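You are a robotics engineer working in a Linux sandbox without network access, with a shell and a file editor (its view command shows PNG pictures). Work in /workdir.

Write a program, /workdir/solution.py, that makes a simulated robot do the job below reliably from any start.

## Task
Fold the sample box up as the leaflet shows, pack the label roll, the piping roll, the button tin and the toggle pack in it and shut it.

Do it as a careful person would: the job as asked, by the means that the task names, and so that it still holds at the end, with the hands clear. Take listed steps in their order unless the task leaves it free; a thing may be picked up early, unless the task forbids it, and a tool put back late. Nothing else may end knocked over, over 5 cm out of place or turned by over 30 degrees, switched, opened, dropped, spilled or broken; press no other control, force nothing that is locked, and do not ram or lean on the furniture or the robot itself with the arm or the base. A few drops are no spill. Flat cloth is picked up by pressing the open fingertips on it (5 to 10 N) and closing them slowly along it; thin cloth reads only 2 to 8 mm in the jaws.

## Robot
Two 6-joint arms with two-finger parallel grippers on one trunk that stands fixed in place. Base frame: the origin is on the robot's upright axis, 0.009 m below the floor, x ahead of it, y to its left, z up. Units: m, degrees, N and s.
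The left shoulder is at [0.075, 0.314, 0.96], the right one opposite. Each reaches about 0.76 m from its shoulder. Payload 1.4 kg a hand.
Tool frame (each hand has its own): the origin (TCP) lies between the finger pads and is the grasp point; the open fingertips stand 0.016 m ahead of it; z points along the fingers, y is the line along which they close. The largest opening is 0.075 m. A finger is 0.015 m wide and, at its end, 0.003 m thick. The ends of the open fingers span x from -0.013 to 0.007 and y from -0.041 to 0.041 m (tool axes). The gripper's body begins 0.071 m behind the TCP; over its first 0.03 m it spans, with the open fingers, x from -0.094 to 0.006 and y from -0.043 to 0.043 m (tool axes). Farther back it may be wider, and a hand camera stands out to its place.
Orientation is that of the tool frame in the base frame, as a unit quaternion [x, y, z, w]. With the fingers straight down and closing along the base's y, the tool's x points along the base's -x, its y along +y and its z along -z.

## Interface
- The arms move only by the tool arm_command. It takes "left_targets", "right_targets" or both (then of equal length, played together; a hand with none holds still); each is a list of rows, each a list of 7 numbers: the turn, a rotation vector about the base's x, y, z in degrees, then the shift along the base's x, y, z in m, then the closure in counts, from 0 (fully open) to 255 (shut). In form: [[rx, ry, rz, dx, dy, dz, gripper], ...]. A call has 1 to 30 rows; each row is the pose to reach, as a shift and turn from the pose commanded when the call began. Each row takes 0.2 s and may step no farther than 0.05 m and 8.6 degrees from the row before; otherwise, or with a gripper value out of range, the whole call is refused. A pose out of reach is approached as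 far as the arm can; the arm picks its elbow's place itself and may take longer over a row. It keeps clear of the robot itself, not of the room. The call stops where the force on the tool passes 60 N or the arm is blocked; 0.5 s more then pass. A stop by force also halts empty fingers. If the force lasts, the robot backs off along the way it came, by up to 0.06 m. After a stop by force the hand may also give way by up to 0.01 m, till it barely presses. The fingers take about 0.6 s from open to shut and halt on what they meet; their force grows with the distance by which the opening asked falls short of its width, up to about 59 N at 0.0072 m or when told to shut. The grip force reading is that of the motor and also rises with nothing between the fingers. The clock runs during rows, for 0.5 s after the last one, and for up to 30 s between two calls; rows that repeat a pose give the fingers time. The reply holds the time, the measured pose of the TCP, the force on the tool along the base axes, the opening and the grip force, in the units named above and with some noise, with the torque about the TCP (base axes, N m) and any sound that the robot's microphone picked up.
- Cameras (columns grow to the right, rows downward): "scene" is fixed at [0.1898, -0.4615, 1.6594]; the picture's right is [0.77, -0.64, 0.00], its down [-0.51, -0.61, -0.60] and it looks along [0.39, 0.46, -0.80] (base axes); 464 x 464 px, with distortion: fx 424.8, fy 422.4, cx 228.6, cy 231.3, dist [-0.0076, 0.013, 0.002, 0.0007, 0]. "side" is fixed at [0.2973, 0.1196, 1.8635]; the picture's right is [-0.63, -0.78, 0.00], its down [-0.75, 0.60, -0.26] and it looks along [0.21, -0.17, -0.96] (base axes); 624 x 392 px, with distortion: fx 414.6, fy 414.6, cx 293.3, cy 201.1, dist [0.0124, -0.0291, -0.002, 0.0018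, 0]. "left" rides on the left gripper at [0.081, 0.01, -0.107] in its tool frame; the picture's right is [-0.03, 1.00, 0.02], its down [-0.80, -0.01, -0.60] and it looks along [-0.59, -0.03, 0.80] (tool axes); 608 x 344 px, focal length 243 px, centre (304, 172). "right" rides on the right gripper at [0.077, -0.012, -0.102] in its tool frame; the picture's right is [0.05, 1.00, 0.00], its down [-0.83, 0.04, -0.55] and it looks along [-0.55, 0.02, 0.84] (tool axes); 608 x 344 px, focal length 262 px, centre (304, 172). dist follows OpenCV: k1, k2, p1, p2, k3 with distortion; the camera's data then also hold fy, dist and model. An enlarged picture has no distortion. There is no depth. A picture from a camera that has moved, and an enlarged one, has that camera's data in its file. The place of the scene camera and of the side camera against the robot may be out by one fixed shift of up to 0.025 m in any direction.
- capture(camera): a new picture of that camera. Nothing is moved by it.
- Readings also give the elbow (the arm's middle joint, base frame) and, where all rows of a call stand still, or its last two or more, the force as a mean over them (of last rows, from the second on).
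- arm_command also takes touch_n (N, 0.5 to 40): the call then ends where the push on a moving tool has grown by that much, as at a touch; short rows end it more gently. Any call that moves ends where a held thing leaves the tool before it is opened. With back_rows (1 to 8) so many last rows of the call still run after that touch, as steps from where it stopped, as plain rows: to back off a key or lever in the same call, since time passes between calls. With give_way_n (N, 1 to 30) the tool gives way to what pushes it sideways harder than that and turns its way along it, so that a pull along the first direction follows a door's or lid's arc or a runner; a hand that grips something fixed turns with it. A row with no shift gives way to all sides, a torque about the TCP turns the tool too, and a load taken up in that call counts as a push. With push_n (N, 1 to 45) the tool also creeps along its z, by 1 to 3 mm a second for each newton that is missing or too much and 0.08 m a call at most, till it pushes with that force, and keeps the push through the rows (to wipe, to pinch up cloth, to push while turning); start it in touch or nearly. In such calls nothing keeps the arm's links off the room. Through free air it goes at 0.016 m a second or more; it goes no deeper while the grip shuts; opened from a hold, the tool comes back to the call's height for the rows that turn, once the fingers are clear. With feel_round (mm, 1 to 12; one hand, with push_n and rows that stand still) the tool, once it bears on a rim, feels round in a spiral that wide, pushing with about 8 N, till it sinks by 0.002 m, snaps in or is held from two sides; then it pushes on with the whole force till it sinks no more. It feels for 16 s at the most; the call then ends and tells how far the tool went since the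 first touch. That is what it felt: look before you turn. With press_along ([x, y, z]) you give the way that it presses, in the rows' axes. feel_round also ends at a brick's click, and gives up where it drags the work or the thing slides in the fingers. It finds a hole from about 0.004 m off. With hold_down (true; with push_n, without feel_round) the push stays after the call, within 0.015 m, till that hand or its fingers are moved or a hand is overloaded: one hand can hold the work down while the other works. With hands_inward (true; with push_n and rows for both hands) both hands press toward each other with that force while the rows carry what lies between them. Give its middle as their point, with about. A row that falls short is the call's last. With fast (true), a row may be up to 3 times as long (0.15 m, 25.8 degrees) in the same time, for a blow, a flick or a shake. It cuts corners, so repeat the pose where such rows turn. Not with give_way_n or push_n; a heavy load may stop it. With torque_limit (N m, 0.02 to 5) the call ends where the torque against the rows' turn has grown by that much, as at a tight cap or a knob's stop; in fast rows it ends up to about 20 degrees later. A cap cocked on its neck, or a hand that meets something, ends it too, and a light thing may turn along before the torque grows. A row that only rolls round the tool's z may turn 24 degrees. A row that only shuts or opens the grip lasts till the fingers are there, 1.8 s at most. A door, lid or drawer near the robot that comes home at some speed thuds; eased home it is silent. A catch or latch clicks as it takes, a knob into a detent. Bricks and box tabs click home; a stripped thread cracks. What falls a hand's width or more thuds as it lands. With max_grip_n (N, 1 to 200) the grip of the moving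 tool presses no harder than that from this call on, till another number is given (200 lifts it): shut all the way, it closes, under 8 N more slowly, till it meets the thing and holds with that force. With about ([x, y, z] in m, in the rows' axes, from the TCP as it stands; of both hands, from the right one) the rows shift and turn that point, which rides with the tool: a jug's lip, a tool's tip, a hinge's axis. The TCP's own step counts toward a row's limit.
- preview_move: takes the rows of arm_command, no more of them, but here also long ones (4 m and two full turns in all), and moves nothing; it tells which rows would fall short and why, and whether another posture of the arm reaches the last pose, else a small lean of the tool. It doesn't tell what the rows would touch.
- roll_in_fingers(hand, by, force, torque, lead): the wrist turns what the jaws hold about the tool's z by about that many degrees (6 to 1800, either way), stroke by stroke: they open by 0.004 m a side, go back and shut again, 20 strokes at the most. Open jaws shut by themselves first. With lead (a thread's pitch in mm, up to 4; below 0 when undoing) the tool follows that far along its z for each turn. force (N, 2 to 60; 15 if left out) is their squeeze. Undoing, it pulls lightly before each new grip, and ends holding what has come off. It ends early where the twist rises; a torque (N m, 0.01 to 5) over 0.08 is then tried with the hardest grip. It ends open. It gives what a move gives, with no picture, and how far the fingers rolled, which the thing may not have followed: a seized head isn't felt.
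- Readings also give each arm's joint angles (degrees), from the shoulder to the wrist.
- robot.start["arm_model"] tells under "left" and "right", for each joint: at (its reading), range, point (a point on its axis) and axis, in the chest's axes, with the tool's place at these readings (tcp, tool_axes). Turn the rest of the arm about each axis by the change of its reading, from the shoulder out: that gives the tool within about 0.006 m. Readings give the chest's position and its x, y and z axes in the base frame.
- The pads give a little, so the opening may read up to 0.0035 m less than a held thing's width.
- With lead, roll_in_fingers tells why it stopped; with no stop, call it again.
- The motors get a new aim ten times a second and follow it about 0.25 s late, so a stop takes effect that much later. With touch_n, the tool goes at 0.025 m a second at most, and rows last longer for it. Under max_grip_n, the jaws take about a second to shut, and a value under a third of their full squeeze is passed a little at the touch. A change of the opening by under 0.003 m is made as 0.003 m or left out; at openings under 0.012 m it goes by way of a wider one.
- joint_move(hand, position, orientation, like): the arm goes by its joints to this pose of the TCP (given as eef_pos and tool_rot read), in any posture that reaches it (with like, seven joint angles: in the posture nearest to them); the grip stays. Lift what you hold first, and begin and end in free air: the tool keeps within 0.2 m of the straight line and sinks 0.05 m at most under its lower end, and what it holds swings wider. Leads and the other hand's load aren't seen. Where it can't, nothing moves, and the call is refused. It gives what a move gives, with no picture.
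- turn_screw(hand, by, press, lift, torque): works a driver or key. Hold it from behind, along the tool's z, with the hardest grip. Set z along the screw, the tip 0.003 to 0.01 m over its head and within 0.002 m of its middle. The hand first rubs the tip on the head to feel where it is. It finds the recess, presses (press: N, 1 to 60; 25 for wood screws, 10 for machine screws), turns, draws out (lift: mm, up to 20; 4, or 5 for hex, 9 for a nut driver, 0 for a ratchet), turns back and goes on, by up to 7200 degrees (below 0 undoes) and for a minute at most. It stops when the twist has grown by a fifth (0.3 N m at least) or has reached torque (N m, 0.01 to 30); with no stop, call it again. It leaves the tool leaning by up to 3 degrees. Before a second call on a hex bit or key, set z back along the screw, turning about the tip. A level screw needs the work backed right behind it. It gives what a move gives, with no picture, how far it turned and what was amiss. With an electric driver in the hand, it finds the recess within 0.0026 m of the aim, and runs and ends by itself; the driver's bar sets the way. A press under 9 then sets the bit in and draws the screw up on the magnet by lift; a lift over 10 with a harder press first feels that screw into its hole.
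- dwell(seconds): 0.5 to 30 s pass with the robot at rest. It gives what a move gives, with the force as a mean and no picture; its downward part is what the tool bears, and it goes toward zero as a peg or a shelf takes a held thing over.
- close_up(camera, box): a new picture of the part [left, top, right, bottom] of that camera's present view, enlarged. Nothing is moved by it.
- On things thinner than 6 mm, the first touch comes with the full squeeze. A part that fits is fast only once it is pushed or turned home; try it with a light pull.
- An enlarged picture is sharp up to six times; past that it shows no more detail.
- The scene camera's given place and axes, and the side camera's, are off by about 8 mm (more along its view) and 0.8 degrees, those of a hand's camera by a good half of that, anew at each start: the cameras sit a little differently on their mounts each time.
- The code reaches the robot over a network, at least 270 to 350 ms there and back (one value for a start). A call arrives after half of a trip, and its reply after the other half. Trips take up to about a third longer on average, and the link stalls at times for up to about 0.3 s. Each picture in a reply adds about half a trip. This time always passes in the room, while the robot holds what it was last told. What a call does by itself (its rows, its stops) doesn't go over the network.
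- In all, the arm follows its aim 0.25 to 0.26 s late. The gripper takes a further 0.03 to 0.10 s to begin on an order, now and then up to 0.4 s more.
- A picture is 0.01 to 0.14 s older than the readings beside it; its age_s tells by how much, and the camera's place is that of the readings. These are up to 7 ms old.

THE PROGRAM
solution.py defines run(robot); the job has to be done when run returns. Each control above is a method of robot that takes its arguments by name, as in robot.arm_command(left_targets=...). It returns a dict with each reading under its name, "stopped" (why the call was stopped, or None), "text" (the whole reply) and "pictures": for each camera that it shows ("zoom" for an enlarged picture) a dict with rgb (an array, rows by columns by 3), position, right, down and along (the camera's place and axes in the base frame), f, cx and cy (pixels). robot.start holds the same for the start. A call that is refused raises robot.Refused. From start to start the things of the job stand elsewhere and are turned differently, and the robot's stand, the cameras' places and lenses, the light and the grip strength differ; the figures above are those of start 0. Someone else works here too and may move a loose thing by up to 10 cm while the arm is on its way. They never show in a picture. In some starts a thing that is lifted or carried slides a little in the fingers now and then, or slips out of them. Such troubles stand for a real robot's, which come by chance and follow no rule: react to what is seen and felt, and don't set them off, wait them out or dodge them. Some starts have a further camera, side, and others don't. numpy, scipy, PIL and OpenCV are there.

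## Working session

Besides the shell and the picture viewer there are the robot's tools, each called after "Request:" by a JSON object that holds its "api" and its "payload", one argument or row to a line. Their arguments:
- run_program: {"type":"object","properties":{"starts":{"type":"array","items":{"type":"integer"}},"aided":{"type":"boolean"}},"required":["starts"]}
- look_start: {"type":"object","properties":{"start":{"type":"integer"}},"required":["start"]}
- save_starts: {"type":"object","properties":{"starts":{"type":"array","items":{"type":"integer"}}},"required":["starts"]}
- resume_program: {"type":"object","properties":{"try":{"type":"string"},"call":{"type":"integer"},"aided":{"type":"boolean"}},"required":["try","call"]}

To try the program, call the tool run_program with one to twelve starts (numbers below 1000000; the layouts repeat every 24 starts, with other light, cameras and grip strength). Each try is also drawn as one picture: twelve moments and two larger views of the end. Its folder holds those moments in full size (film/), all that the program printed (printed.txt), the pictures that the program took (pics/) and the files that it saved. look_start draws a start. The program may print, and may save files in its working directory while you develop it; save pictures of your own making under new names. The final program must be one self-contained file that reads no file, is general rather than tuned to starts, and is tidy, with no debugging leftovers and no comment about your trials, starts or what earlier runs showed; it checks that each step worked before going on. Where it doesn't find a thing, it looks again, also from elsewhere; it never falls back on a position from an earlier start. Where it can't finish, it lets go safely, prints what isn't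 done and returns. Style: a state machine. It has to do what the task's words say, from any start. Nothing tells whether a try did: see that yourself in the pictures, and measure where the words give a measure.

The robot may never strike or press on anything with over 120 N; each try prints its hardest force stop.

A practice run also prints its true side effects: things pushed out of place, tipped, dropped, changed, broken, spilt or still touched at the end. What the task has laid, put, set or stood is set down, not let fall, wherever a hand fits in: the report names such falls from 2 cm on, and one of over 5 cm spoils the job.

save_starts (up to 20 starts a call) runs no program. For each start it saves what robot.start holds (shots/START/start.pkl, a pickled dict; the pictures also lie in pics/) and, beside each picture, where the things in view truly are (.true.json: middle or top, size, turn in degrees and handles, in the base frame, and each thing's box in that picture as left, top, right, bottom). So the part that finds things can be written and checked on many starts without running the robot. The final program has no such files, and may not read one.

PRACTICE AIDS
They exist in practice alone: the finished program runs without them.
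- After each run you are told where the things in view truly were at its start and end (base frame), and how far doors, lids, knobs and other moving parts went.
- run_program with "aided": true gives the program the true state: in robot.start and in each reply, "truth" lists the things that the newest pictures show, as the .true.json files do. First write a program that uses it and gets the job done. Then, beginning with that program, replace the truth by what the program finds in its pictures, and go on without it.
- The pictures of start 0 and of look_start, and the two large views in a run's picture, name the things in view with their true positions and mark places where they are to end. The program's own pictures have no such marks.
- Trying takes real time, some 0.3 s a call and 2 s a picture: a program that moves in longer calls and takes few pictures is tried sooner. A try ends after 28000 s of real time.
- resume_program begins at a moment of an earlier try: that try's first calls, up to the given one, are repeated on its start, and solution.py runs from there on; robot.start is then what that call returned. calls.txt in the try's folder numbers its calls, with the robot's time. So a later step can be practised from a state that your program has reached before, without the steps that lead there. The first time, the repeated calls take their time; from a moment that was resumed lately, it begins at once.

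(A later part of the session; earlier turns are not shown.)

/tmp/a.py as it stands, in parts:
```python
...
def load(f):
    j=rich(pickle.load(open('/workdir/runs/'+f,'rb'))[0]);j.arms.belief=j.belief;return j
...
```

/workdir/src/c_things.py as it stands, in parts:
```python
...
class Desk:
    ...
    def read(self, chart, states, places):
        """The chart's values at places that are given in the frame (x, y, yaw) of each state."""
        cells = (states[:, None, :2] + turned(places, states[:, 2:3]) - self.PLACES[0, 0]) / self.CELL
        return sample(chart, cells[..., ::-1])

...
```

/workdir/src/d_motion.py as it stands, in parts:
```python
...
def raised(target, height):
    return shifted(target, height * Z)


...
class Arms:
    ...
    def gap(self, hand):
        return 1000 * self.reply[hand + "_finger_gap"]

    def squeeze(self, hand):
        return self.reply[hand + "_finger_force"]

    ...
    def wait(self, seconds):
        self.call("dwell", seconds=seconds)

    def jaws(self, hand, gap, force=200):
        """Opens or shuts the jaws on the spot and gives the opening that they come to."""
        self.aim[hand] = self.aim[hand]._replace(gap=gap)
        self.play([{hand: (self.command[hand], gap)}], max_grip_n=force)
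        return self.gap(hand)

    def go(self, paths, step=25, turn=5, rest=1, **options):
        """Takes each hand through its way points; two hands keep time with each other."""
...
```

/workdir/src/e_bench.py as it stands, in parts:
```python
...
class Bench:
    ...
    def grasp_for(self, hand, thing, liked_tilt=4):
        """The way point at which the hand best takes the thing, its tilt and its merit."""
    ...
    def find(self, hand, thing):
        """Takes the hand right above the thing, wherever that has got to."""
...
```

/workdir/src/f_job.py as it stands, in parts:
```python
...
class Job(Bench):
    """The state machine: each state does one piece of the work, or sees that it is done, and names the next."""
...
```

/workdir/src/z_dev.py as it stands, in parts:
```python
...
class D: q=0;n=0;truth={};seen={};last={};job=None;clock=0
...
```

```bash
cd /workdir; python3 - <<'E'
import glob,re,pickle
for f in sorted(glob.glob('runs/*_start*/log.txt')):
    n=int(f[5:8])
    if not 85<=n<=116: continue
    L=open(f).read().split('\n');th=None;out=[];cur=[]
    for l in L:
        m=re.search(r'SIGHT (\w+)',l)
        if m:
            if cur: out.append(' '.join(cur));cur=[]
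            th=m[1]
        if th=='toggle' and ' pick:' in l:
            g=re.search(r'(-?\d+)\] g(\d+/\d+)',l)
            if g and not g[2].startswith(('75','74')): cur.append(g[2]+('z'+g[1] if not cur else ''))
    if out:
        w='?'
        for p in sorted(glob.glob(f[:-7]+'0[012]?.pkl'))[::-1][:1]:
            t=pickle.load(open(p,'rb'))['truth'].get('toggle pack');w=t and round(t['size'][1]*1000)
        print(f[5:-8].replace('_start','/'),'w',w,':',' | '.join(out),end=';  ')
E
```

```text
085/0 w 40 : 40/7z3;  085/11 w 42 : 38/10z2;  085/2 w 39 : 38/10z5;  085/3 w 45 : 44/8z-1;  085/5 w 41 : 40/8z3;  089/0 w 40 : 40/7z0;  089/2 w 39 : 38/9z5;  089/3 w 45 : 44/3z-1;  094/0 w 40 : 40/7z11;  094/1 w 39 : 39/6z7 | 38/8z4;  094/2 w 39 : 38/5z11;  094/3 w 45 : 44/7z14;  095/0 w 40 : 40/7z8 | 40/7z8;  095/2 w 39 : 39/4z10 | 38/5z6;  095/3 w 45 : 44/4z5;  095/4 w 42 : 42/3z8;  095/5 w 41 : 40/7z6;  095/6 w 39 : 37/5z5;  098/4 w ? : 41/7z1 41/7 41/7;  099/0 w 40 : 40/7z1 40/8 40/7 | 40/7z0 40/7 40/8;  099/3 w 45 : 44/7z2 44/6 44/5 | 44/9z3 44/9 44/9;  099/8 w 43 : 42/7z0 42/7 42/7 | 42/6z1 42/6 42/6;  102/0 w 40 : 40/8z0 40/8 40/7;  102/10 w 40 : 40/3z3 40/3 40/3 | 39/6z0 39/7 39/7;  102/7 w 40 : 40/5z1 40/5 40/5;  102/9 w 42 : 42/8z1 42/8 42/7;  103/0 w 40 : 40/7z-1 40/7 40/7;  103/1 w 39 : 39/4z0 39/5 39/5 | 38/8z1 38/8 38/8;  103/11 w 42 : 40/5z3 40/5 40/6 | 40/6z1 40/5 40/6;  103/8 w 43 : 42/7z3 42/7 42/7 | 42/7z0 42/7 42/7;  110/0 w 40 : 40/6z1 40/6 40/6 | 40/6z0 40/6 40/6;  110/2 w 39 : 37/6z4 37/6 37/6 | 36/6z2 36/6 36/6;  110/4 w 42 : 42/4z2 42/3 42/3;  110/5 w 41 : 40/6z1 40/7 40/7 | 40/6z2 40/7 40/7;  110/6 w 39 : 38/4z1 38/3 38/4;  116/25 w 39 : 38/5z-1 38/6 38/6 | 34/21z0 33/5 33/5;  116/27 w 45 : 48/3z1 44/9 44/8 | 44/6z1 44/6 44/7;  116/28 w 42 : 40/5z2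 40/5 40/6 | 40/4z1 40/4 40/4;  116/33 w 42 : 40/6z3 41/7 41/7;  116/34 w 40 : 39/7z2 39/7 39/6;  116/55 w 40 : 40/8z-1 40/9 40/9;  
```

```bash
cd /workdir && cat > src/z_exp.py <<'E'
def exp(job):
    arms=job.arms
    h='left' if job.things['toggle pack'].place[1]>0 else 'right'
    def S():
        s='%.1f/%.0f'%(arms.gap(h),arms.squeeze(h))+'!'*('crack' in arms.heard);arms.heard='';return s
    for i in range(18):
        if i%3==0:
            job.find(h,'toggle pack');grasp=job.grasp_for(h,'toggle pack')[0]._replace(gap=None)
            arms.go({h:[raised(grasp,28),raised(grasp,3)]},step=10)
        low=raised(grasp,-5);P=lambda f:low._replace(push=-f*Z)
        arms.jaws(h,53,7);arms.go({h:[low,P(22)]},step=6);arms.jaws(h,0,14);out=[S()]
        arms.wait(1);out.append(S())
        arms.jaws(h,0,4);out.append(S())
        arms.go({h:[P(11)]});out.append(S())
        arms.go({h:[low,raised(low,8),raised(low,2)]},step=4);out.append(S())
        arms.jaws(h,56);arms.go({h:[raised(grasp,3+30*(i%3==2))]},step=6)
        print('##',*out,file=D.log)
Job.exp=exp
_s=Job.survey
Job.survey=lambda self:_s(self) and 'exp'
E
./build "ticks=2"
```

```text
(no output)
```

Request:
{"api": "run_program", "payload": {
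  "starts": [25,35,48],
  "aided": true
}}

```text
start 25: the program ran to its end; ended at 567 s after 213 calls; force stops 0; side effects: trim toggles broken; picture: runs/129_start25/film.png
truly, at the start (base frame, m): sample box middle [0.499, 0.02, 0.744], turned 130.0 degrees; label roll middle [0.508, -0.382, 0.753]; sample box inside top [0.498, 0.019, 0.746], turned 130.0 degrees; piping roll middle [0.294, 0.119, 0.752]; button tin middle [0.308, -0.298, 0.753], turned -124.0 degrees; toggle pack middle [0.474, 0.224, 0.753], turned 146.0 degrees; sample box lid flap middle [0.292, -0.154, 0.744], turned to 0.0 degrees (shut 90.0, open 0.0); sample box lid middle [0.358, -0.099, 0.744], turned to 0.0 degrees (shut 90.0, open 0.0); sample box right back ear middle [0.356, 0.043, 0.744], turned to 0.0 degrees (shut 90.0, open 0.0); sample box right lid wing middle [0.291, -0.025, 0.744], turned to 0.0 degrees (shut 90.0, open 0.0); sample box right side middle [0.428, 0.104, 0.744], turned to 0.0 degrees (shut 90.0, open 0.0); sample box left lid wing middle [0.42, -0.177, 0.744], turned to 0.0 degrees (shut 90.0, open 0.0); sample box back wall middle [0.427, -0.041, 0.744], turned to -0.0 degrees (shut 90.0, open 0.0); sample box left back ear middle [0.498, -0.125, 0.744], turned to 0.0 degrees (shut 90.0, open 0.0); sample box right front ear middle [0.503, 0.167, 0.744], turned to -0.0 degrees (shut 90.0, open 0.0); sample box front wall middle [0.572, 0.082, 0.744], turned to -0.0 degrees (shut 90.0, open 0.0)
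truly, at the end (base frame, m): sample box middle [0.499, 0.02, 0.744], turned 130.0 degrees; label roll middle [0.508, -0.382, 0.753]; sample box inside top [0.498, 0.019, 0.746], turned 130.0 degrees; piping roll middle [0.294, 0.119, 0.752]; button tin middle [0.308, -0.298, 0.753], turned -124.0 degrees; toggle pack middle [0.503, 0.308, 0.753], turned 144.0 degrees; sample box lid flap middle [0.292, -0.154, 0.744], turned to 0.0 degrees (shut 90.0, open 0.0); sample box left lid wing middle [0.42, -0.177, 0.744], turned to 0.0 degrees (shut 90.0, open 0.0); sample box lid middle [0.358, -0.099, 0.744], turned to 0.0 degrees (shut 90.0, open 0.0); sample box right front ear middle [0.503, 0.167, 0.744], turned to -0.0 degrees (shut 90.0, open 0.0); sample box right side middle [0.428, 0.104, 0.744], turned to 0.0 degrees (shut 90.0, open 0.0); sample box left back ear middle [0.498, -0.125, 0.744], turned to 0.0 degrees (shut 90.0, open 0.0); sample box right back ear middle [0.356, 0.043, 0.744], turned to 0.0 degrees (shut 90.0, open 0.0); sample box right lid wing middle [0.291, -0.025, 0.744], turned to 0.0 degrees (shut 90.0, open 0.0); sample box back wall middle [0.427, -0.041, 0.744], turned to -0.0 degrees (shut 90.0, open 0.0); leaflet middle [0.698, -0.455, 0.875], turned -91.0 degrees
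truly, parts that move: sample box lid flap turns from 90 (shut) to 0 (open) degrees: 0 at the start, 0 to 0 on the way, 0 at the end; sample box lid turns from 90 (shut) to 0 (open) degrees: 0 at the start, 0 to 0 on the way, 0 at the end; sample box right back ear turns from 90 (shut) to 0 (open) degrees: 0 at the start, 0 to 0 on the way, 0 at the end; sample box right lid wing turns from 90 (shut) to 0 (open) degrees: 0 at the start, 0 to 0 on the way, 0 at the end; sample box right side turns from 90 (shut) to 0 (open) degrees: 0 at the start, 0 to 0 on the way, 0 at the end; sample box left lid wing turns from 90 (shut) to 0 (open) degrees: 0 at the start, 0 to 0 on the way, 0 at the end; sample box back wall turns from 90 (shut) to 0 (open) degrees: -0 at the start, -0 to -0 on the way, -0 at the end; sample box left back ear turns from 90 (shut) to 0 (open) degrees: 0 at the start, 0 to 0 on the way, 0 at the end

start 35: the program ran to its end; ended at 536 s after 211 calls; force stops 0; side effects: none; picture: runs/129_start35/film.png
truly, at the start (base frame, m): sample box middle [0.559, 0.123, 0.742], turned 146.0 degrees; label roll middle [0.358, 0.287, 0.751]; sample box inside top [0.558, 0.121, 0.744], turned 146.0 degrees; piping roll middle [0.339, 0.141, 0.75]; button tin middle [0.535, -0.245, 0.75], turned 101.0 degrees; toggle pack middle [0.355, -0.246, 0.75], turned 117.0 degrees; sample box right back ear middle [0.415, 0.105, 0.742], turned to 0.0 degrees (shut 90.0, open 0.0); sample box right side middle [0.467, 0.184, 0.742], turned to 0.0 degrees (shut 90.0, open 0.0); sample box right lid wing middle [0.371, 0.022, 0.742], turned to 0.0 degrees (shut 90.0, open 0.0); sample box right front ear middle [0.521, 0.265, 0.742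], turned to -0.0 degrees (shut 90.0, open 0.0); sample box lid flap middle [0.408, -0.102, 0.742], turned to 0.0 degrees (shut 90.0, open 0.0); sample box back wall middle [0.506, 0.044, 0.742], turned to -0.0 degrees (shut 90.0, open 0.0); sample box lid middle [0.456, -0.031, 0.742], turned to 0.0 degrees (shut 90.0, open 0.0); sample box front wall middle [0.612, 0.202, 0.742], turned to -0.0 degrees (shut 90.0, open 0.0); sample box wall top middle [0.627, 0.224, 0.742], turned to -0.0 degrees (shut 90.0, open 0.0); sample box left lid wing middle [0.537, -0.089, 0.742], turned to 0.0 degrees (shut 90.0, open 0.0)
truly, at the end (base frame, m): sample box middle [0.559, 0.123, 0.742], turned 146.0 degrees; label roll middle [0.358, 0.287, 0.751]; sample box inside top [0.558, 0.121, 0.744], turned 146.0 degrees; piping roll middle [0.339, 0.141, 0.75]; button tin middle [0.535, -0.245, 0.75], turned 101.0 degrees; toggle pack middle [0.353, -0.243, 0.75], turned 118.0 degrees; sample box right side middle [0.467, 0.184, 0.742], turned to 0.0 degrees (shut 90.0, open 0.0); sample box right front ear middle [0.521, 0.265, 0.742], turned to -0.0 degrees (shut 90.0, open 0.0); sample box lid flap middle [0.408, -0.102, 0.742], turned to 0.0 degrees (shut 90.0, open 0.0); sample box right back ear middle [0.415, 0.105, 0.742], turned to 0.0 degrees (shut 90.0, open 0.0); sample box right lid wing middle [0.371, 0.022, 0.742], turned to 0.0 degrees (shut 90.0, open 0.0); sample box lid middle [0.456, -0.031, 0.742], turned to 0.0 degrees (shut 90.0, open 0.0); sample box left lid wing middle [0.537, -0.089, 0.742], turned to 0.0 degrees (shut 90.0, open 0.0); leaflet middle [0.704, -0.403, 0.873], turned -96.0 degrees; sample box front wall middle [0.612, 0.202, 0.742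], turned to -0.0 degrees (shut 90.0, open 0.0); sample box wall top middle [0.627, 0.224, 0.742], turned to -0.0 degrees (shut 90.0, open 0.0)
truly, parts that move: sample box right back ear turns from 90 (shut) to 0 (open) degrees: 0 at the start, 0 to 0 on the way, 0 at the end; sample box right side turns from 90 (shut) to 0 (open) degrees: 0 at the start, 0 to 0 on the way, 0 at the end; sample box right lid wing turns from 90 (shut) to 0 (open) degrees: 0 at the start, 0 to 0 on the way, 0 at the end; sample box right front ear turns from 90 (shut) to 0 (open) degrees: -0 at the start, -0 to -0 on the way, -0 at the end; sample box lid flap turns from 90 (shut) to 0 (open) degrees: 0 at the start, 0 to 0 on the way, 0 at the end; sample box back wall turns from 90 (shut) to 0 (open) degrees: -0 at the start, -0 to -0 on the way, -0 at the end; sample box lid turns from 90 (shut) to 0 (open) degrees: 0 at the start, 0 to 0 on the way, 0 at the end; sample box front wall turns from 90 (shut) to 0 (open) degrees: -0 at the start, -0 to -0 on the way, -0 at the end

start 48: the program ran to its end; ended at 565 s after 214 calls; force stops 0; side effects: trim toggles broken; picture: runs/129_start48/film.png
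truly, at the start (base frame, m): sample box middle [0.462, 0.105, 0.75], turned -63.0 degrees; label roll middle [0.498, -0.111, 0.759]; sample box inside top [0.464, 0.106, 0.752], turned -63.0 degrees; piping roll middle [0.482, -0.208, 0.759]; button tin middle [0.45, 0.304, 0.759], turned 62.0 degrees; toggle pack middle [0.584, 0.346, 0.76], turned -33.0 degrees; sample box left front ear middle [0.326, 0.159, 0.75], turned to -0.0 degrees (shut 90.0, open 0.0); sample box left side middle [0.413, 0.203, 0.75], turned to 0.0 degrees (shut 90.0, open 0.0); sample box left back ear middle [0.497, 0.246, 0.75], turned to 0.0 degrees (shut 90.0, open 0.0); sample box front wall middle [0.377, 0.062, 0.75], turned to -0.0 degrees (shut 90.0, open 0.0); sample box wall top middle [0.353, 0.05, 0.75], turned to -0.0 degrees (shut 90.0, open 0.0); sample box inner wall middle [0.33, 0.038, 0.75], turned to -0.0 degrees (shut 90.0, open 0.0); sample box back wall middle [0.547, 0.148, 0.75], turned to -0.0 degrees (shut 90.0, open 0.0); sample box left lid wing middle [0.586, 0.279, 0.75], turned to 0.0 degrees (shut 90.0, open 0.0); sample box right front ear middle [0.425, -0.037, 0.75], turned to -0.0 degrees (shut 90.0, open 0.0); sample box right side middle [0.512, 0.006, 0.75], turned to 0.0 degrees (shut 90.0, open 0.0)
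truly, at the end (base frame, m): sample box middle [0.462, 0.105, 0.75], turned -63.0 degrees; label roll middle [0.498, -0.111, 0.759]; sample box inside top [0.464, 0.106, 0.752], turned -63.0 degrees; piping roll middle [0.482, -0.208, 0.759]; button tin middle [0.45, 0.304, 0.759], turned 62.0 degrees; toggle pack middle [0.592, 0.362, 0.76], turned -34.0 degrees; sample box left front ear middle [0.326, 0.159, 0.75], turned to -0.0 degrees (shut 90.0, open 0.0); sample box left side middle [0.413, 0.203, 0.75], turned to 0.0 degrees (shut 90.0, open 0.0); sample box left back ear middle [0.497, 0.246, 0.75], turned to 0.0 degrees (shut 90.0, open 0.0); sample box front wall middle [0.377, 0.062, 0.75], turned to -0.0 degrees (shut 90.0, open 0.0); sample box wall top middle [0.353, 0.05, 0.75], turned to -0.0 degrees (shut 90.0, open 0.0); sample box left lid wing middle [0.586, 0.279, 0.75], turned to 0.0 degrees (shut 90.0, open 0.0); sample box inner wall middle [0.33, 0.038, 0.75], turned to -0.0 degrees (shut 90.0, open 0.0); sample box back wall middle [0.547, 0.148, 0.75], turned to -0.0 degrees (shut 90.0, open 0.0); sample box right front ear middle [0.425, -0.037, 0.75], turned to -0.0 degrees (shut 90.0, open 0.0); sample box lid middle [0.628, 0.188, 0.75], turned to -0.0 degrees (shut 90.0, open 0.0)
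truly, parts that move: sample box left front ear turns from 90 (shut) to 0 (open) degrees: -0 at the start, -0 to -0 on the way, -0 at the end; sample box left side turns from 90 (shut) to 0 (open) degrees: 0 at the start, 0 to 0 on the way, 0 at the end; sample box left back ear turns from 90 (shut) to 0 (open) degrees: 0 at the start, 0 to 0 on the way, 0 at the end; sample box front wall turns from 90 (shut) to 0 (open) degrees: -0 at the start, -0 to -0 on the way, -0 at the end; sample box wall top turns from 90 (shut) to 0 (open) degrees: -0 at the start, -0 to -0 on the way, -0 at the end; sample box inner wall turns from 90 (shut) to 0 (open) degrees: -0 at the start, -0 to -0 on the way, -0 at the end; sample box back wall turns from 90 (shut) to 0 (open) degrees: -0 at the start, -0 to -0 on the way, -0 at the end; sample box left lid wing turns from 90 (shut) to 0 (open) degrees: 0 at the start, 0 to 0 on the way, 0 at the end
```

```bash
cd /workdir && for s in 25 35 48; do grep -E "##|TROUB|Error" runs/129_start$s/log.txt | cut -c4-60 > /tmp/o$s; done; paste -d'|' /tmp/o25 /tmp/o35 /tmp/o48
```

```text
52.0/12 52.0/12 46.4/13 41.6/5 38.4/8|41.0/10 41.0/9 40.6/3 40.6/4 40.6/4|53.0/11 53.0/11 46.4/10 40.8/4 33.6/6!
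51.2/11 51.2/12 46.4/10 36.4/21 32.4/6!|47.0/9 47.0/9 44.2/7 41.0/4 41.0/4|50.4/10 50.4/11 46.2/11 40.4/3 33.8/3
51.2/12 51.2/12 47.6/12 42.4/5 32.4/4|40.6/12 40.6/12 40.3/4 40.6/5 40.6/5|49.0/10 49.0/11 42.4/10 36.8/4 33.6/8
51.6/12 51.6/12 46.0/12 40.8/5 31.2/7|41.3/9 41.3/9 40.3/6 40.6/7 40.6/6|51.2/10 51.2/10 48.6/9 37.4/2 33.8/4
51.2/12 51.2/12 46.0/13 40.8/5 31.2/7|47.4/9 47.4/8 44.8/7 44.2/3 40.6/5|50.6/10 50.6/10 43.8/11 36.8/4 33.6/7
51.2/12 51.2/12 47.6/12 41.2/3 31.6/3|47.0/9 47.0/9 43.8/4 43.5/4 40.3/7|50.4/11 50.4/11 46.0/11 40.4/4 33.8/4
51.6/11 51.6/11 46.0/12 40.8/4 31.2/5|41.0/12 41.0/12 40.3/6 40.3/7 40.3/7|51.6/11 51.6/11 44.8/10 39.0/4 32.8/6
51.2/12 51.2/12 46.4/11 34.0/3 31.2/8|40.6/9 40.6/10 40.0/6 40.0/7 40.0/6|50.4/10 50.4/11 43.8/10 33.2/6 32.8/5
51.2/12 51.2/12 47.2/12 42.0/5 30.8/4|40.6/11 40.6/11 39.7/2 40.3/4 40.3/5|50.8/11 50.8/11 44.2/11 38.6/4 32.0/6
52.0/12 52.0/13 46.4/13 41.2/5 31.2/2|40.6/10 40.6/11 40.0/6 40.0/6 40.0/6|52.6/10 52.6/10 48.2/11 42.4/4 32.0/7
52.0/12 52.0/12 46.4/11 41.2/5 31.2/3|48.6/8 48.6/8 48.6/8 43.2/2 40.0/6|50.8/11 50.8/11 44.2/10 38.6/5 32.0/6
50.8/12 50.8/11 45.2/12 40.0/4 30.4/7|40.6/9 40.6/8 40.6/9 40.0/6 40.0/6|50.4/10 50.4/10 44.0/11 40.8/4 31.6/5
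51.6/12 51.6/12 46.4/13 40.4/5 30.8/5|40.6/10 40.6/9 40.0/2 40.3/4 40.3/4|51.4/10 51.4/10 44.6/11 32.2/3 31.6/6
49.2/12 49.2/12 45.2/12 40.4/5 30.8/6|40.0/13 40.0/12 39.7/3 40.0/5 40.0/6|50.8/9 50.8/9 44.4/10 40.8/3 31.6/6
50.4/11 50.4/11 45.2/12 39.6/4 30.4/7|45.8/9 45.8/9 41.0/8 38.4/5 38.4/5|51.2/11 51.2/10 44.4/10 35.2/4 31.6/5
51.2/11 51.2/11 48.0/12 42.4/6 30.8/6|41.3/9 41.0/9 38.1/5 38.1/6 38.4/6|51.0/10 51.0/10 46.6/10 41.0/5 31.6/5
50.8/12 50.8/12 45.2/12 30.8/7 30.8/6|38.4/12 38.4/13 38.1/4 38.4/6 38.4/5|50.2/11 50.2/10 46.0/11 36.4/4 31.0/6
50.4/12 50.4/12 44.8/12 40.0/5 30.4/7|48.6/10 48.6/9 45.8/7 45.4/3 38.4/4|50.8/11 50.8/11 47.8/6 43.6/3 31.2/5
```

```bash
cd /workdir && ls && wc src/* && cat build && cat src/e_bench.py
```

```text
__pycache__
build
dev
dryall
last
lg
mont.py
pics
rg
runs
shots
sl
sm
solution.py
src
start0
v
   200   1123   7700 src/a_base.py
   382   2252  18616 src/b_box.py
   186   1225   9794 src/c_things.py
   189   1109   9907 src/d_motion.py
   442   2701  23491 src/e_bench.py
   569   3474  29843 src/f_job.py
   110    446   7875 src/z_dev.py
    20     40    951 src/z_exp.py
  2098  12370 108177 total
#!/bin/sh
# ./build final | ./build "dict-args e.g. resume='054_start2/state26',ticks=3,until='x',fails=0,state='y'"
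cd /workdir; cat src/[a-f]_*.py > solution.py; [ "$1" = final ] || { cat src/z_dev.py src/z_exp.py; echo "CFG=dict($1)"; } >> solution.py; python3 -m py_compile solution.py
# ----------------------------------------------------------------------------------- handling things

# Where the box is best worked on: x, y, yaw.
LID_AWAY, LID_ASLANT, LID_LEFT, LID_NEAR = vec([410, 30, -90], [400, 0, -50], [390, -50, 0], [480, 20, 50])
WORK_CENTRE, WORK_WIDTH = vec(430, 30), 660
LOOKOUTS = (300, 370, 185, 35, -12), (300, 370, 185, -35, -12), (330, 200, 230, -20, 10)
NEARBY = grid((0, 0), (150, 150), 3)
EASY, AJAR = 5, 40
LIGHT_GRIP, BRAKED_GRIP, BRAKE = 7, 7.9, 25
EMPTY = 8  # the jaws hold no thing where they close further
ALIKE = 0.53  # the least likeness that tells a thing from the others
# Where the right half of the flat blank's rim can be pushed: x, y and the bearing of the push.
RIM = ((132, -95, 180), (134, -45, 180), (134, 5, 180), (134, 55, 180), (132, 92, 180), (121, 200, 180),
       (114, 121.5, -90), (114, 155, 150), (101, 236, -110), (45, 290, -90), (0, 290, -90),
       (108, -127, 90), (48, -171.5, 90), (0, -169, 90))
BLANK_MIDDLE, BLANK_SPREAD = vec(0, 55), 130  # of its weight


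def backed(target, distance):
    return shifted(target, -distance * target.tool[:3, 2])


def approach(grip):
    """From where, above the box's walls, the fingers come straight down to a grip."""
    return backed(grip, (apply(grip.tool, TIP)[2] - 78) / grip.tool[2, 2])


def drift(start, place, push):
    """The states through which the flat blank slides, 10 mm at a time, under a steady push at a place of it."""
    lever = turned(place - BLANK_MIDDLE, -push)[1]
    yaws = start[2] - np.degrees(10 * lever / (BLANK_SPREAD ** 2 + lever ** 2)) * np.arange(11)
    steps = turned(vec(10, 0) / (1 + (lever / BLANK_SPREAD) ** 2), yaws + push)
    places = np.cumsum(steps, 0) - turned(BLANK_MIDDLE, yaws)
    return np.c_[start[:2] + places - places[0], yaws]


class Bench:
    """Looks at the table, and moves the box and the things to where the hands can work on them."""

    def __init__(self, robot):
        self.belief = Belief()
        self.arms = Arms(robot, self.belief)
        self.desk, self.calibrated = None, set()
        self.things, self.taken_at, self.packed = {}, {}, {}

    def view(self, hand):
        view = self.arms.view(hand)
        if hand not in self.calibrated and self.arms.gap(hand) > 70:
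            if self.belief.see_fingertips(view, self.arms.gap(hand)):
                self.calibrated.add(hand)
        return view

    def view_from(self, hand, x, y, height, heading, tilt, lean=0):
        """A view from a place that is given for the left hand, and mirrored for the right one."""
        side = SIDE[hand]
        self.arms.travel(hand, way(vec(x, side * y, self.belief.table + height),
                                   attitude(side * heading, tilt, side * lean), 0 if hand in self.calibrated else WIDE))
        return self.view(hand)

    def look_round(self):
        """Finds the box, the table's edges, the leaflet's stand and the things."""
        arms, belief, views, found = self.arms, self.belief, [], 0
        for hand in sorted(SIDE, key=lambda hand: -SIDE[hand] * arms.read(hand)[1, 3]):
            arms.park(hand)
        for hand in SIDE:
            for spot in ((290, 130, 190, -15, -8), (400, 150, 110, -30, 20, -30), (370, 80, 110, 0, 25, 25)):
                views.append(self.view_from(hand, *spot))
                found += found and belief.see_box(views[-1]) or belief.see_box(views[-1], search=True)
            for spot in ((410, 280, 170, -90, -15), (350, 200, 170, 65, -10), (270, 370, 185, 0, -12)):
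                views.append(self.view_from(hand, *spot))
                found += found and belief.see_box(views[-1])
        if found < 6:
            self.belief = arms.belief = Belief()
            self.calibrated.clear()
            raise Trouble("the box is not to be seen")
        self.desk = Desk(belief, views)
        self.things = {thing: self.spot(thing, views) for thing in THINGS}

    def spot(self, thing, views):
        """Where on the whole table the views show the thing."""
        seen = sight(self.belief, views, thing, grid((430, 0), (330, 660), 3), self.on_table)
        if seen.likeness < ALIKE:
            raise Trouble(f"the {thing} is not to be seen")
        return seen

    def seek(self, hand, thing):
        """Looks for the thing on the hand's half of the table, and then on the other half."""
        for each in (hand, OTHER[hand]):
            self.arms.park(OTHER[each], self.headroom())
            self.arms.park(each, self.headroom())
            with suppress(Trouble):
                return self.spot(thing, [self.view_from(each, *spot) for spot in LOOKOUTS])
        raise Trouble(f"the {thing} is not to be seen")

    def in_box_frame(self, places):
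        return turned(places - self.belief.mean[:2], -self.belief.mean[3])

    def off_box(self, places):
        """How far places lie outside the box's walls; far, as long as it has none."""
        return outside_box(self.in_box_frame(places), (85, 70)) + 100 * (not self.raised_sides())

    def on_table(self, places):
        return np.min([self.desk.support(places), self.desk.clearance(places), self.off_box(places)], 0) > 10

    def vacant(self, places):
        """Whether places in the box have room for a thing."""
        gaps = [norm(self.in_box_frame(places) - taken, axis=-1) / 2 for taken in self.packed.values()]
        return np.min([-self.off_box(places), *gaps], 0) > 14

    def headroom(self):
        """How high over the table the fingertips pass everything."""
        return 215 if self.belief.angle("back wall") > 10 else 90

    def look(self, hand):
        """Finds the box from where the hand is, trusting less and less that it is as it was."""
        view, belief = self.view(hand), self.belief
        belief.unsettle([flank + " side" for flank in FLANK], 4)
        if belief.see_box(view):
            return
        for shift, turn, search in ((8, 3, False), (40, 12, True)):
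            belief.unsettle(FOLDS, 5)
            belief.loosen(shift, turn)
            if belief.see_box(view, search):
                return
        raise Trouble("the box is not where it was")

    def find_box(self):
        """Looks for the box from high up, with either hand."""
        self.belief.loosen(15, 6)
        self.belief.unsettle(FOLDS, 5)
        found = False
        for hand in SIDE:
            view = self.view_from(hand, 270, 160, 215, -25, -8)
            found = self.belief.see_box(view) or self.belief.see_box(view, search=True) or found
            self.arms.park(hand)
            if not found:
                self.belief.loosen(50, 20)
        if not found:
            raise Trouble("the box is not to be seen")

    def let_go(self):
        """Puts back a thing that is held, and draws both hands off the work, as far as they are able to."""
        arms, mishaps = self.arms, (Trouble, self.arms.robot.Refused)
        for hand in SIDE:
            with suppress(*mishaps):
                arms.go({hand: [arms.here(hand)]})
        for hand in sorted(SIDE, key=lambda hand: -arms.read(hand)[2, 3]):
            with suppress(*mishaps):
                if hand in self.taken_at and arms.gap(hand) > EMPTY:
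                    arms.travel(hand, raised(self.taken_at[hand], 30), 65)
                    arms.go({hand: [self.taken_at[hand]]}, step=10)
                self.taken_at.pop(hand, None)
                here = arms.here(hand)
                if self.tip(hand)[2] < 150:
                    arms.jaws(hand, min(WIDE, arms.gap(hand) + 30 * (arms.gap(hand) > 1)))
                    with suppress(Trouble):
                        arms.go({hand: [backed(here, 65)]}, step=15)
                arms.park(hand, self.headroom())

    def on_box(self, paths):
        return {hand: [framed(self.belief.box, target) for target in path] for hand, path in paths.items()}

    def work(self, paths, **options):
        """Goes through way points that are given in the box frame."""
        self.arms.go(self.on_box(paths), **options)

    def tip(self, hand, point=TIP):
        """Where the fingertips are in the box frame."""
        return apply(inv(self.belief.box) @ self.arms.here(hand).tool, point)

    def visit(self, hand, target):
        """Takes the hand to a way point in the box frame and looks from there."""
        for _ in range(3):
            self.arms.travel(hand, framed(self.belief.box, target))
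            self.look(hand)
            if norm(change_between(self.arms.here(hand).tool, self.belief.box @ target.tool)) < 25:
                return
        raise Trouble(f"the {hand} hand does not get to the box")

    def visit_alone(self, hand, target):
        self.arms.park(OTHER[hand])
        self.visit(hand, target)

    def hold(self, hand, target):
        """Pins the box down with the fingertips."""
        self.visit_alone(hand, raised(target, 70))
        self.work({hand: [raised(target, 15), target._replace(push=-3 * Z)]}, step=12)
        self.arms.go({hand: [self.arms.here(hand, target.push)]})

    def take(self, hand, fold, grip, force=25):
        """Takes a raised panel by its faces, coming down along them."""
        self.visit(hand, approach(grip)._replace(gap=AJAR))
        self.work({hand: [grip._replace(gap=AJAR)]}, step=12)
        if not 1 < self.arms.jaws(hand, 0, force) < 7:
            self.belief.unsettle([fold], 25)
            raise Trouble(f"the {fold} is not between the fingers")

    def release(self, hand, grip):
        self.arms.jaws(hand, max(AJAR, self.arms.aim[hand].gap))
        self.visit(hand, raised(grip, 92 - apply(grip.tool, TIP)[2]))

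    def ease(self, hand, target, frames=np.eye(4)):
        """The hand's room at a way point: degrees to a joint's stop, or as much for 3 mm to an obstacle.

        A hand that presses down needs the table under both fingers, and is commanded nearer to the robot's body.
        One that presses hard is steady only near its shoulder, and while its wrist is hardly twisted.
        """
        tools, press = frames @ target.tool, max(0, -target.push[2])
        corners = HAND_CORNERS @ np.swapaxes(tools[..., :3, :3], -1, -2) + tools[..., None, :3, 3]
        places = corners[..., :2]
        free = np.min([self.desk.clearance(places), norm(places - SHOULDER[hand][:2], axis=-1) - 85,
                       outside_box(corners[..., ::2] - press * vec(1.5, 2.5), BODY) - BODY_MARGIN], (0, -1))
        if press:
            free = np.minimum(free, self.desk.support(places[..., :2, :]).min(-1))
        if press > 25:
            free = np.min([free, 75 - 1.5 * abs(joints_for(hand, tools)[..., 5]),
                           485 - norm(tools[..., :2, 3] - SHOULDER[hand][:2], axis=-1)], 0)
        return np.minimum(slack(hand, tools), free / 3)

    def ease_of(self, needs, boxes=None):
        """The least room on the way points, given in the box frame, of the left hand, the right hand and both at once."""
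        boxes = self.belief.box if boxes is None else boxes
        rooms = [self.ease(hand, target, boxes) for hand in SIDE for target in needs.get(hand, ())]
        rooms += [space_between(*(boxes @ pair[hand].tool for hand in SIDE)) / 3 - 9 for pair in needs.get("both", ())]
        return np.min(rooms, 0)

    def apart(self, places, but=None):
        """How far places lie from the things on the table, but for one."""
        return np.min([np.full(places.shape[:-1], 100), *(norm(places - seen.place, axis=-1) - THING_RADIUS
                                                          for thing, seen in self.things.items() if thing != but)], 0)

    def crowding(self, states):
        """By how much the box, at each x, y and yaw, comes too near to other things or to the table's edge."""
        outline = edge_points(panel_poses(np.eye(4), self.belief.mean[4:]), slice(None, None, 10))[:, :2]
        places = states[..., None, :2] + turned(outline, states[..., 2:])
        free = np.min([self.desk.clearance(places), places[..., 0] - 90, self.apart(places)], (0, -1))
        footing = PANELS["floor"].outline[:, :2] * (1 if len(self.packed) == len(THINGS) else 0.2)
        support = self.desk.support(states[..., None, :2] + turned(footing, states[..., 2:])).min(-1)
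        return np.maximum(0, 25 - free) + np.maximum(0, 30 - support)

    def boxes_at(self, states):
        return flat_pose(states[..., 0], states[..., 1], self.belief.mean[2], states[..., 2])

    def bring(self, needs, usual):
        """Moves the box, unless the hands can reach these way points where it is. Tells whether they can."""
        def comfort(states):
            return np.minimum(self.ease_of(needs, self.boxes_at(states)), 14) - self.crowding(states) / 2

        goal = optimise(lambda states: comfort(states) - norm((states - usual) / [60, 60, 20], axis=-1),
                        usual, vec(110, 150, 40), 150)
        now = self.belief.mean[Belief.PLANAR]
        if comfort(now) > min(EASY, comfort(goal) - 3) and abs(wrap(now[2] - goal[2])) < 35:
            return True
        if self.raised_sides():
            self.carry(self.route(now, goal))
        else:
            self.shove(lambda states: comfort(states) - norm((states - goal) / [10, 10, 4], axis=-1))
        return False

    def route(self, start, goal):
        """The states through which the box gets to the goal, swerving round what is in its way."""
        parts = np.linspace(0, 1, 17)[:, None]

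        def routes(swerves, end):
            return start + parts * (end - start) + swerves[..., None, :] * np.sqrt(4 * parts * (1 - parts))

        def merit(states):
            astray = np.maximum(0, norm(states[..., :2] - WORK_CENTRE, axis=-1) - 100).sum(-1)
            return -self.crowding(states).sum(-1) - (norm(np.diff(states, axis=-2), axis=-1).sum(-1) + astray) / 10

        turn = wrap(goal[2] - start[2])
        ends = [vec(*goal[:2], start[2] + by) for by in (turn - 360, turn, turn + 360) if abs(by) < 220]
        return max((routes(optimise(lambda swerves: merit(routes(swerves, end)), ZERO, vec(100, 150, 20), 30), end)
                    for end in ends), key=merit)

    def raised_sides(self):
        return [flank for flank in FLANK if self.belief.angle(flank + " side") > 55]

    def carry(self, route):
        """Slides the box as far along the route as one grip on a raised side allows."""
        arms, belief, boxes, sides = self.arms, self.belief, self.boxes_at(route), self.raised_sides()
        if belief.angle("back wall") < 10:
            grips = product(SIDE, [vec(88 * FLANK[side], 0, 22) for side in sides], (-90, 90), (-12, 0, 12, 25, 34))
        else:
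            grips = product(["right"], [vec(87 * FLANK[side], -40, 28) for side in sides], [90], (0, 12, 25))
        options = []
        for hand, place, heading, tilt in grips:
            grip = way(place, attitude(heading, tilt))
            room = np.minimum(self.ease(hand, grip, boxes), self.ease(hand, raised(grip, 70), boxes) + 3)
            room = np.minimum.accumulate(np.minimum(room, self.ease(hand, approach(grip), boxes[0]) + 3))
            count = np.count_nonzero(room > EASY)
            if count > 1:
                options.append(((tilt < 30, count, room[count - 1] - abs(tilt) / 3), count, hand, grip))
        if not options:
            raise Trouble("the box cannot be moved")
        _, count, hand, grip = max(options, key=lambda option: option[0])

        arms.park(OTHER[hand])
        self.take(hand, "right side" if grip.tool[0, 3] > 0 else "left side", grip)
        belief.mean[Belief.PLANAR] = route[count - 1]
        belief.loosen(8, 4)
        for side in sides:
            belief.expect(side + " side", belief.angle(side + " side"), 2)
        arms.go({hand: [framed(box, grip)._replace(push=-Z) for box in boxes[1:count]]}, step=15)
        self.release(hand, grip)

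    def shove(self, merit):
        """Pushes the flat blank by its rim, with the shut fingertips on the table, to the best state that one push gives."""
        belief, options = self.belief, []
        for (x, y, push), sense, hand, tilt in product(RIM, (1, -1), SIDE, (-10, 5, 20, 35)):
            place, push = vec(sense * x, y, -HALF_CARD), 90 + sense * (push - 90)
            route = drift(belief.mean[Belief.PLANAR], place[:2], push)
            boxes, onward = self.boxes_at(route), vec(cos(push), sin(push), 0)
            heading = bearing(*(apply(belief.box, place) - SHOULDER[hand])[:2]) - belief.mean[3]
            touch = way(place - 3 * onward, attitude(heading, tilt), 0, 2 * onward - 3 * Z)
            start = shifted(touch, -12 * onward)
            room = np.minimum(self.ease(hand, touch, boxes), self.ease(hand, raised(start, 70), boxes) + 3)
            count = np.count_nonzero(np.minimum.accumulate(room) > 3)
            if count > 2:
                merits = merit(route[2:count]) - abs(tilt) / 30
                options.append((merits.max(), hand, start, touch, route[:3 + merits.argmax()]))
        if not options:
            raise Trouble("the blank cannot be moved")
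        _, hand, start, touch, route = max(options, key=lambda option: option[0])

        self.hold(hand, start._replace(push=-3 * Z))
        belief.mean[Belief.PLANAR] = route[-1]
        belief.loosen(12, 5)
        self.arms.go({hand: [framed(box, touch) for box in self.boxes_at(route)]}, step=6)
        self.visit(hand, raised(start, 70))

    def grasp_for(self, hand, thing, liked_tilt=4):
        """The way point at which the hand best takes the thing, its tilt and its merit."""
        _, place, yaw = self.things[thing]
        straight, options = bearing(*place - SHOULDER[hand][:2]), []
        headings = yaw + vec(0, 180) if thing == "toggle pack" else straight + np.arange(-90, 91, 30)
        for heading, tilt in product(headings, range(-24, 41, 8)):
            grasp = way(vec(*place, self.belief.table + 5), attitude(heading, tilt), WIDE)
            fingers = apply(grasp.tool, vec([-10, -42, 10], [-10, 42, 10]))[:, :2]
            room = min(self.ease(hand, grasp), 14, self.apart(fingers, thing).min())
            options.append((grasp, tilt, room - abs(tilt - liked_tilt) / 3 - abs(wrap(heading - straight)) / 40))
        return max(options, key=lambda option: option[2])

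    def find(self, hand, thing):
        """Takes the hand right above the thing, wherever that has got to."""
        for _ in range(4):
            known = self.things[thing].place
            self.arms.travel(hand, backed(self.grasp_for(hand, thing)[0], 55), 55)
            seen = sight(self.belief, [self.view(hand)], thing, known + NEARBY, self.on_table, (TABLE_TOP, CARD))
            if seen.likeness > 0.35 and norm(seen.place - known) < 20:
                self.things[thing] = seen
                return
            self.things[thing] = seen if seen.likeness > ALIKE else self.seek(hand, thing)
            self.arms.park(OTHER[hand], self.headroom())
        raise Trouble(f"the {hand} hand does not get to the {thing}")

    def pick(self, hand, thing, liked_tilt=4):
        """Takes the thing, with the fingertips right down at the table, and gives the hand's tilt."""
        self.arms.park(OTHER[hand])
        self.find(hand, thing)
        grasp, tilt, _ = self.grasp_for(hand, thing, liked_tilt)
        self.arms.go({hand: [raised(grasp, 28), raised(grasp, 3)]}, step=10)
        grasp = raised(grasp, 0)._replace(gap=None)
        if not (self.nip if thing == "toggle pack" else self.clasp)(hand, grasp):
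            raise Trouble(f"the {thing} is not between the fingers")
        self.taken_at[hand] = grasp
        return tilt

    def clasp(self, hand, grasp):
        """Shuts the jaws lightly on a round thing, rising off the table as they do. Tells whether they hold it."""
        arms = self.arms
        arms.go({hand: [raised(grasp, -1)]})
        arms.jaws(hand, 0, LIGHT_GRIP)
        for _ in range(3):
            arms.go({hand: [raised(arms.here(hand), 2)]})
            if arms.jaws(hand, 0, LIGHT_GRIP) < 57:
                return arms.gap(hand) > EMPTY
        return False

    def nip(self, hand, grasp):
        """Shuts the jaws on a frail carton, braked by the table, for a soft first touch. Tells whether they hold it."""
        arms = self.arms
        braking = [raised(grasp, -5)._replace(push=-press * Z) for press in np.linspace(BRAKE, 0, 56)]
        braking = [target for target in braking[:-1] if self.ease(hand, target) > 0] + braking[-1:]
        arms.jaws(hand, 53, LIGHT_GRIP)
        arms.go({hand: [braking[-1], braking[0]]}, step=6)
        arms.jaws(hand, 0, BRAKED_GRIP)
        arms.go({hand: braking})
        return EMPTY < arms.jaws(hand, 0, LIGHT_GRIP) < 49

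    def check_grip(self, hand, thing):
        if self.arms.gap(hand) < EMPTY:
            place = apply(self.belief.true_pose(hand, self.arms.stopped_at[hand]), TIP)[:2]
            self.things[thing] = self.things[thing]._replace(place=place)
            raise Trouble(f"the {thing} slipped out of the fingers")

    def convey(self, hand, thing, target):
        """Carries the thing low over the table to a way point."""
        self.arms.stopped_at = {hand: self.arms.read(hand)}
        self.arms.travel(hand, target, 36, 20)
        self.check_grip(hand, thing)

    def put(self, hand, thing, path):
        """Sets the thing down at the end of the path."""
        arms = self.arms
        self.convey(hand, thing, path[0])
        arms.go({hand: [*path[1:], path[-1]._replace(push=-2 * Z)]}, step=10)
        self.check_grip(hand, thing)
        del self.taken_at[hand]
        self.things[thing] = Sighting(1, apply(path[-1].tool, TIP)[:2], bearing(*path[-1].tool[:2, 0]))
        arms.jaws(hand, 62 if "roll" in thing else arms.gap(hand) + 11)
        arms.go({hand: [arms.here(hand), raised(arms.here(hand), 55)]}, step=15)

    def parking_merit(self, hand, thing, places, tilts):
        """How well places suit the thing: out of the box's way, on the table, apart from the rest and in reach."""
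        headings = bearing(*(places - SHOULDER[hand][:2]).T)
        frames = flat_pose(*places.T, self.belief.table + 5, headings)
        room = np.min([self.ease(hand, way(ZERO, attitude(0, tilt)), frames) for tilt in tilts], 0)
        apart = self.apart(places, thing)
        return np.minimum(0, [2 * (room - 12), self.desk.support(places) - 50, (apart - 65) / 2, 520 - places[..., 0],
                              (SIDE[hand] * (places[..., 1] - WORK_CENTRE[1]) - WORK_WIDTH / 2) / 3]).sum(0)

    def put_aside(self, hand, thing):
        """Moves the thing out of the box's way, if it has to be. Tells whether it had to."""
        start, tilt = self.things[thing].place, self.grasp_for(hand, thing)[1]

        def best_place():
            return optimise(lambda places: self.parking_merit(hand, thing, places, (4, tilt))
                            - norm(places - start, axis=-1) / 50, vec(380, 400 * SIDE[hand]), vec(170, 150), 100)

        now, then = self.parking_merit(hand, thing, vec(start, best_place()), (np.clip(tilt, -8, 16),))
        if now > then - 12:
            return False
        tilt = self.pick(hand, thing)
        place = best_place()
        target = way(vec(*place, self.belief.table + 5), attitude(bearing(*place - SHOULDER[hand][:2]), tilt))
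        self.put(hand, thing, [raised(target, 30), target])
        seen = sight(self.belief, [self.view(hand)], thing, place + NEARBY)
        self.things[thing] = seen if seen.likeness > 0.35 else self.seek(hand, thing)
        return True
```

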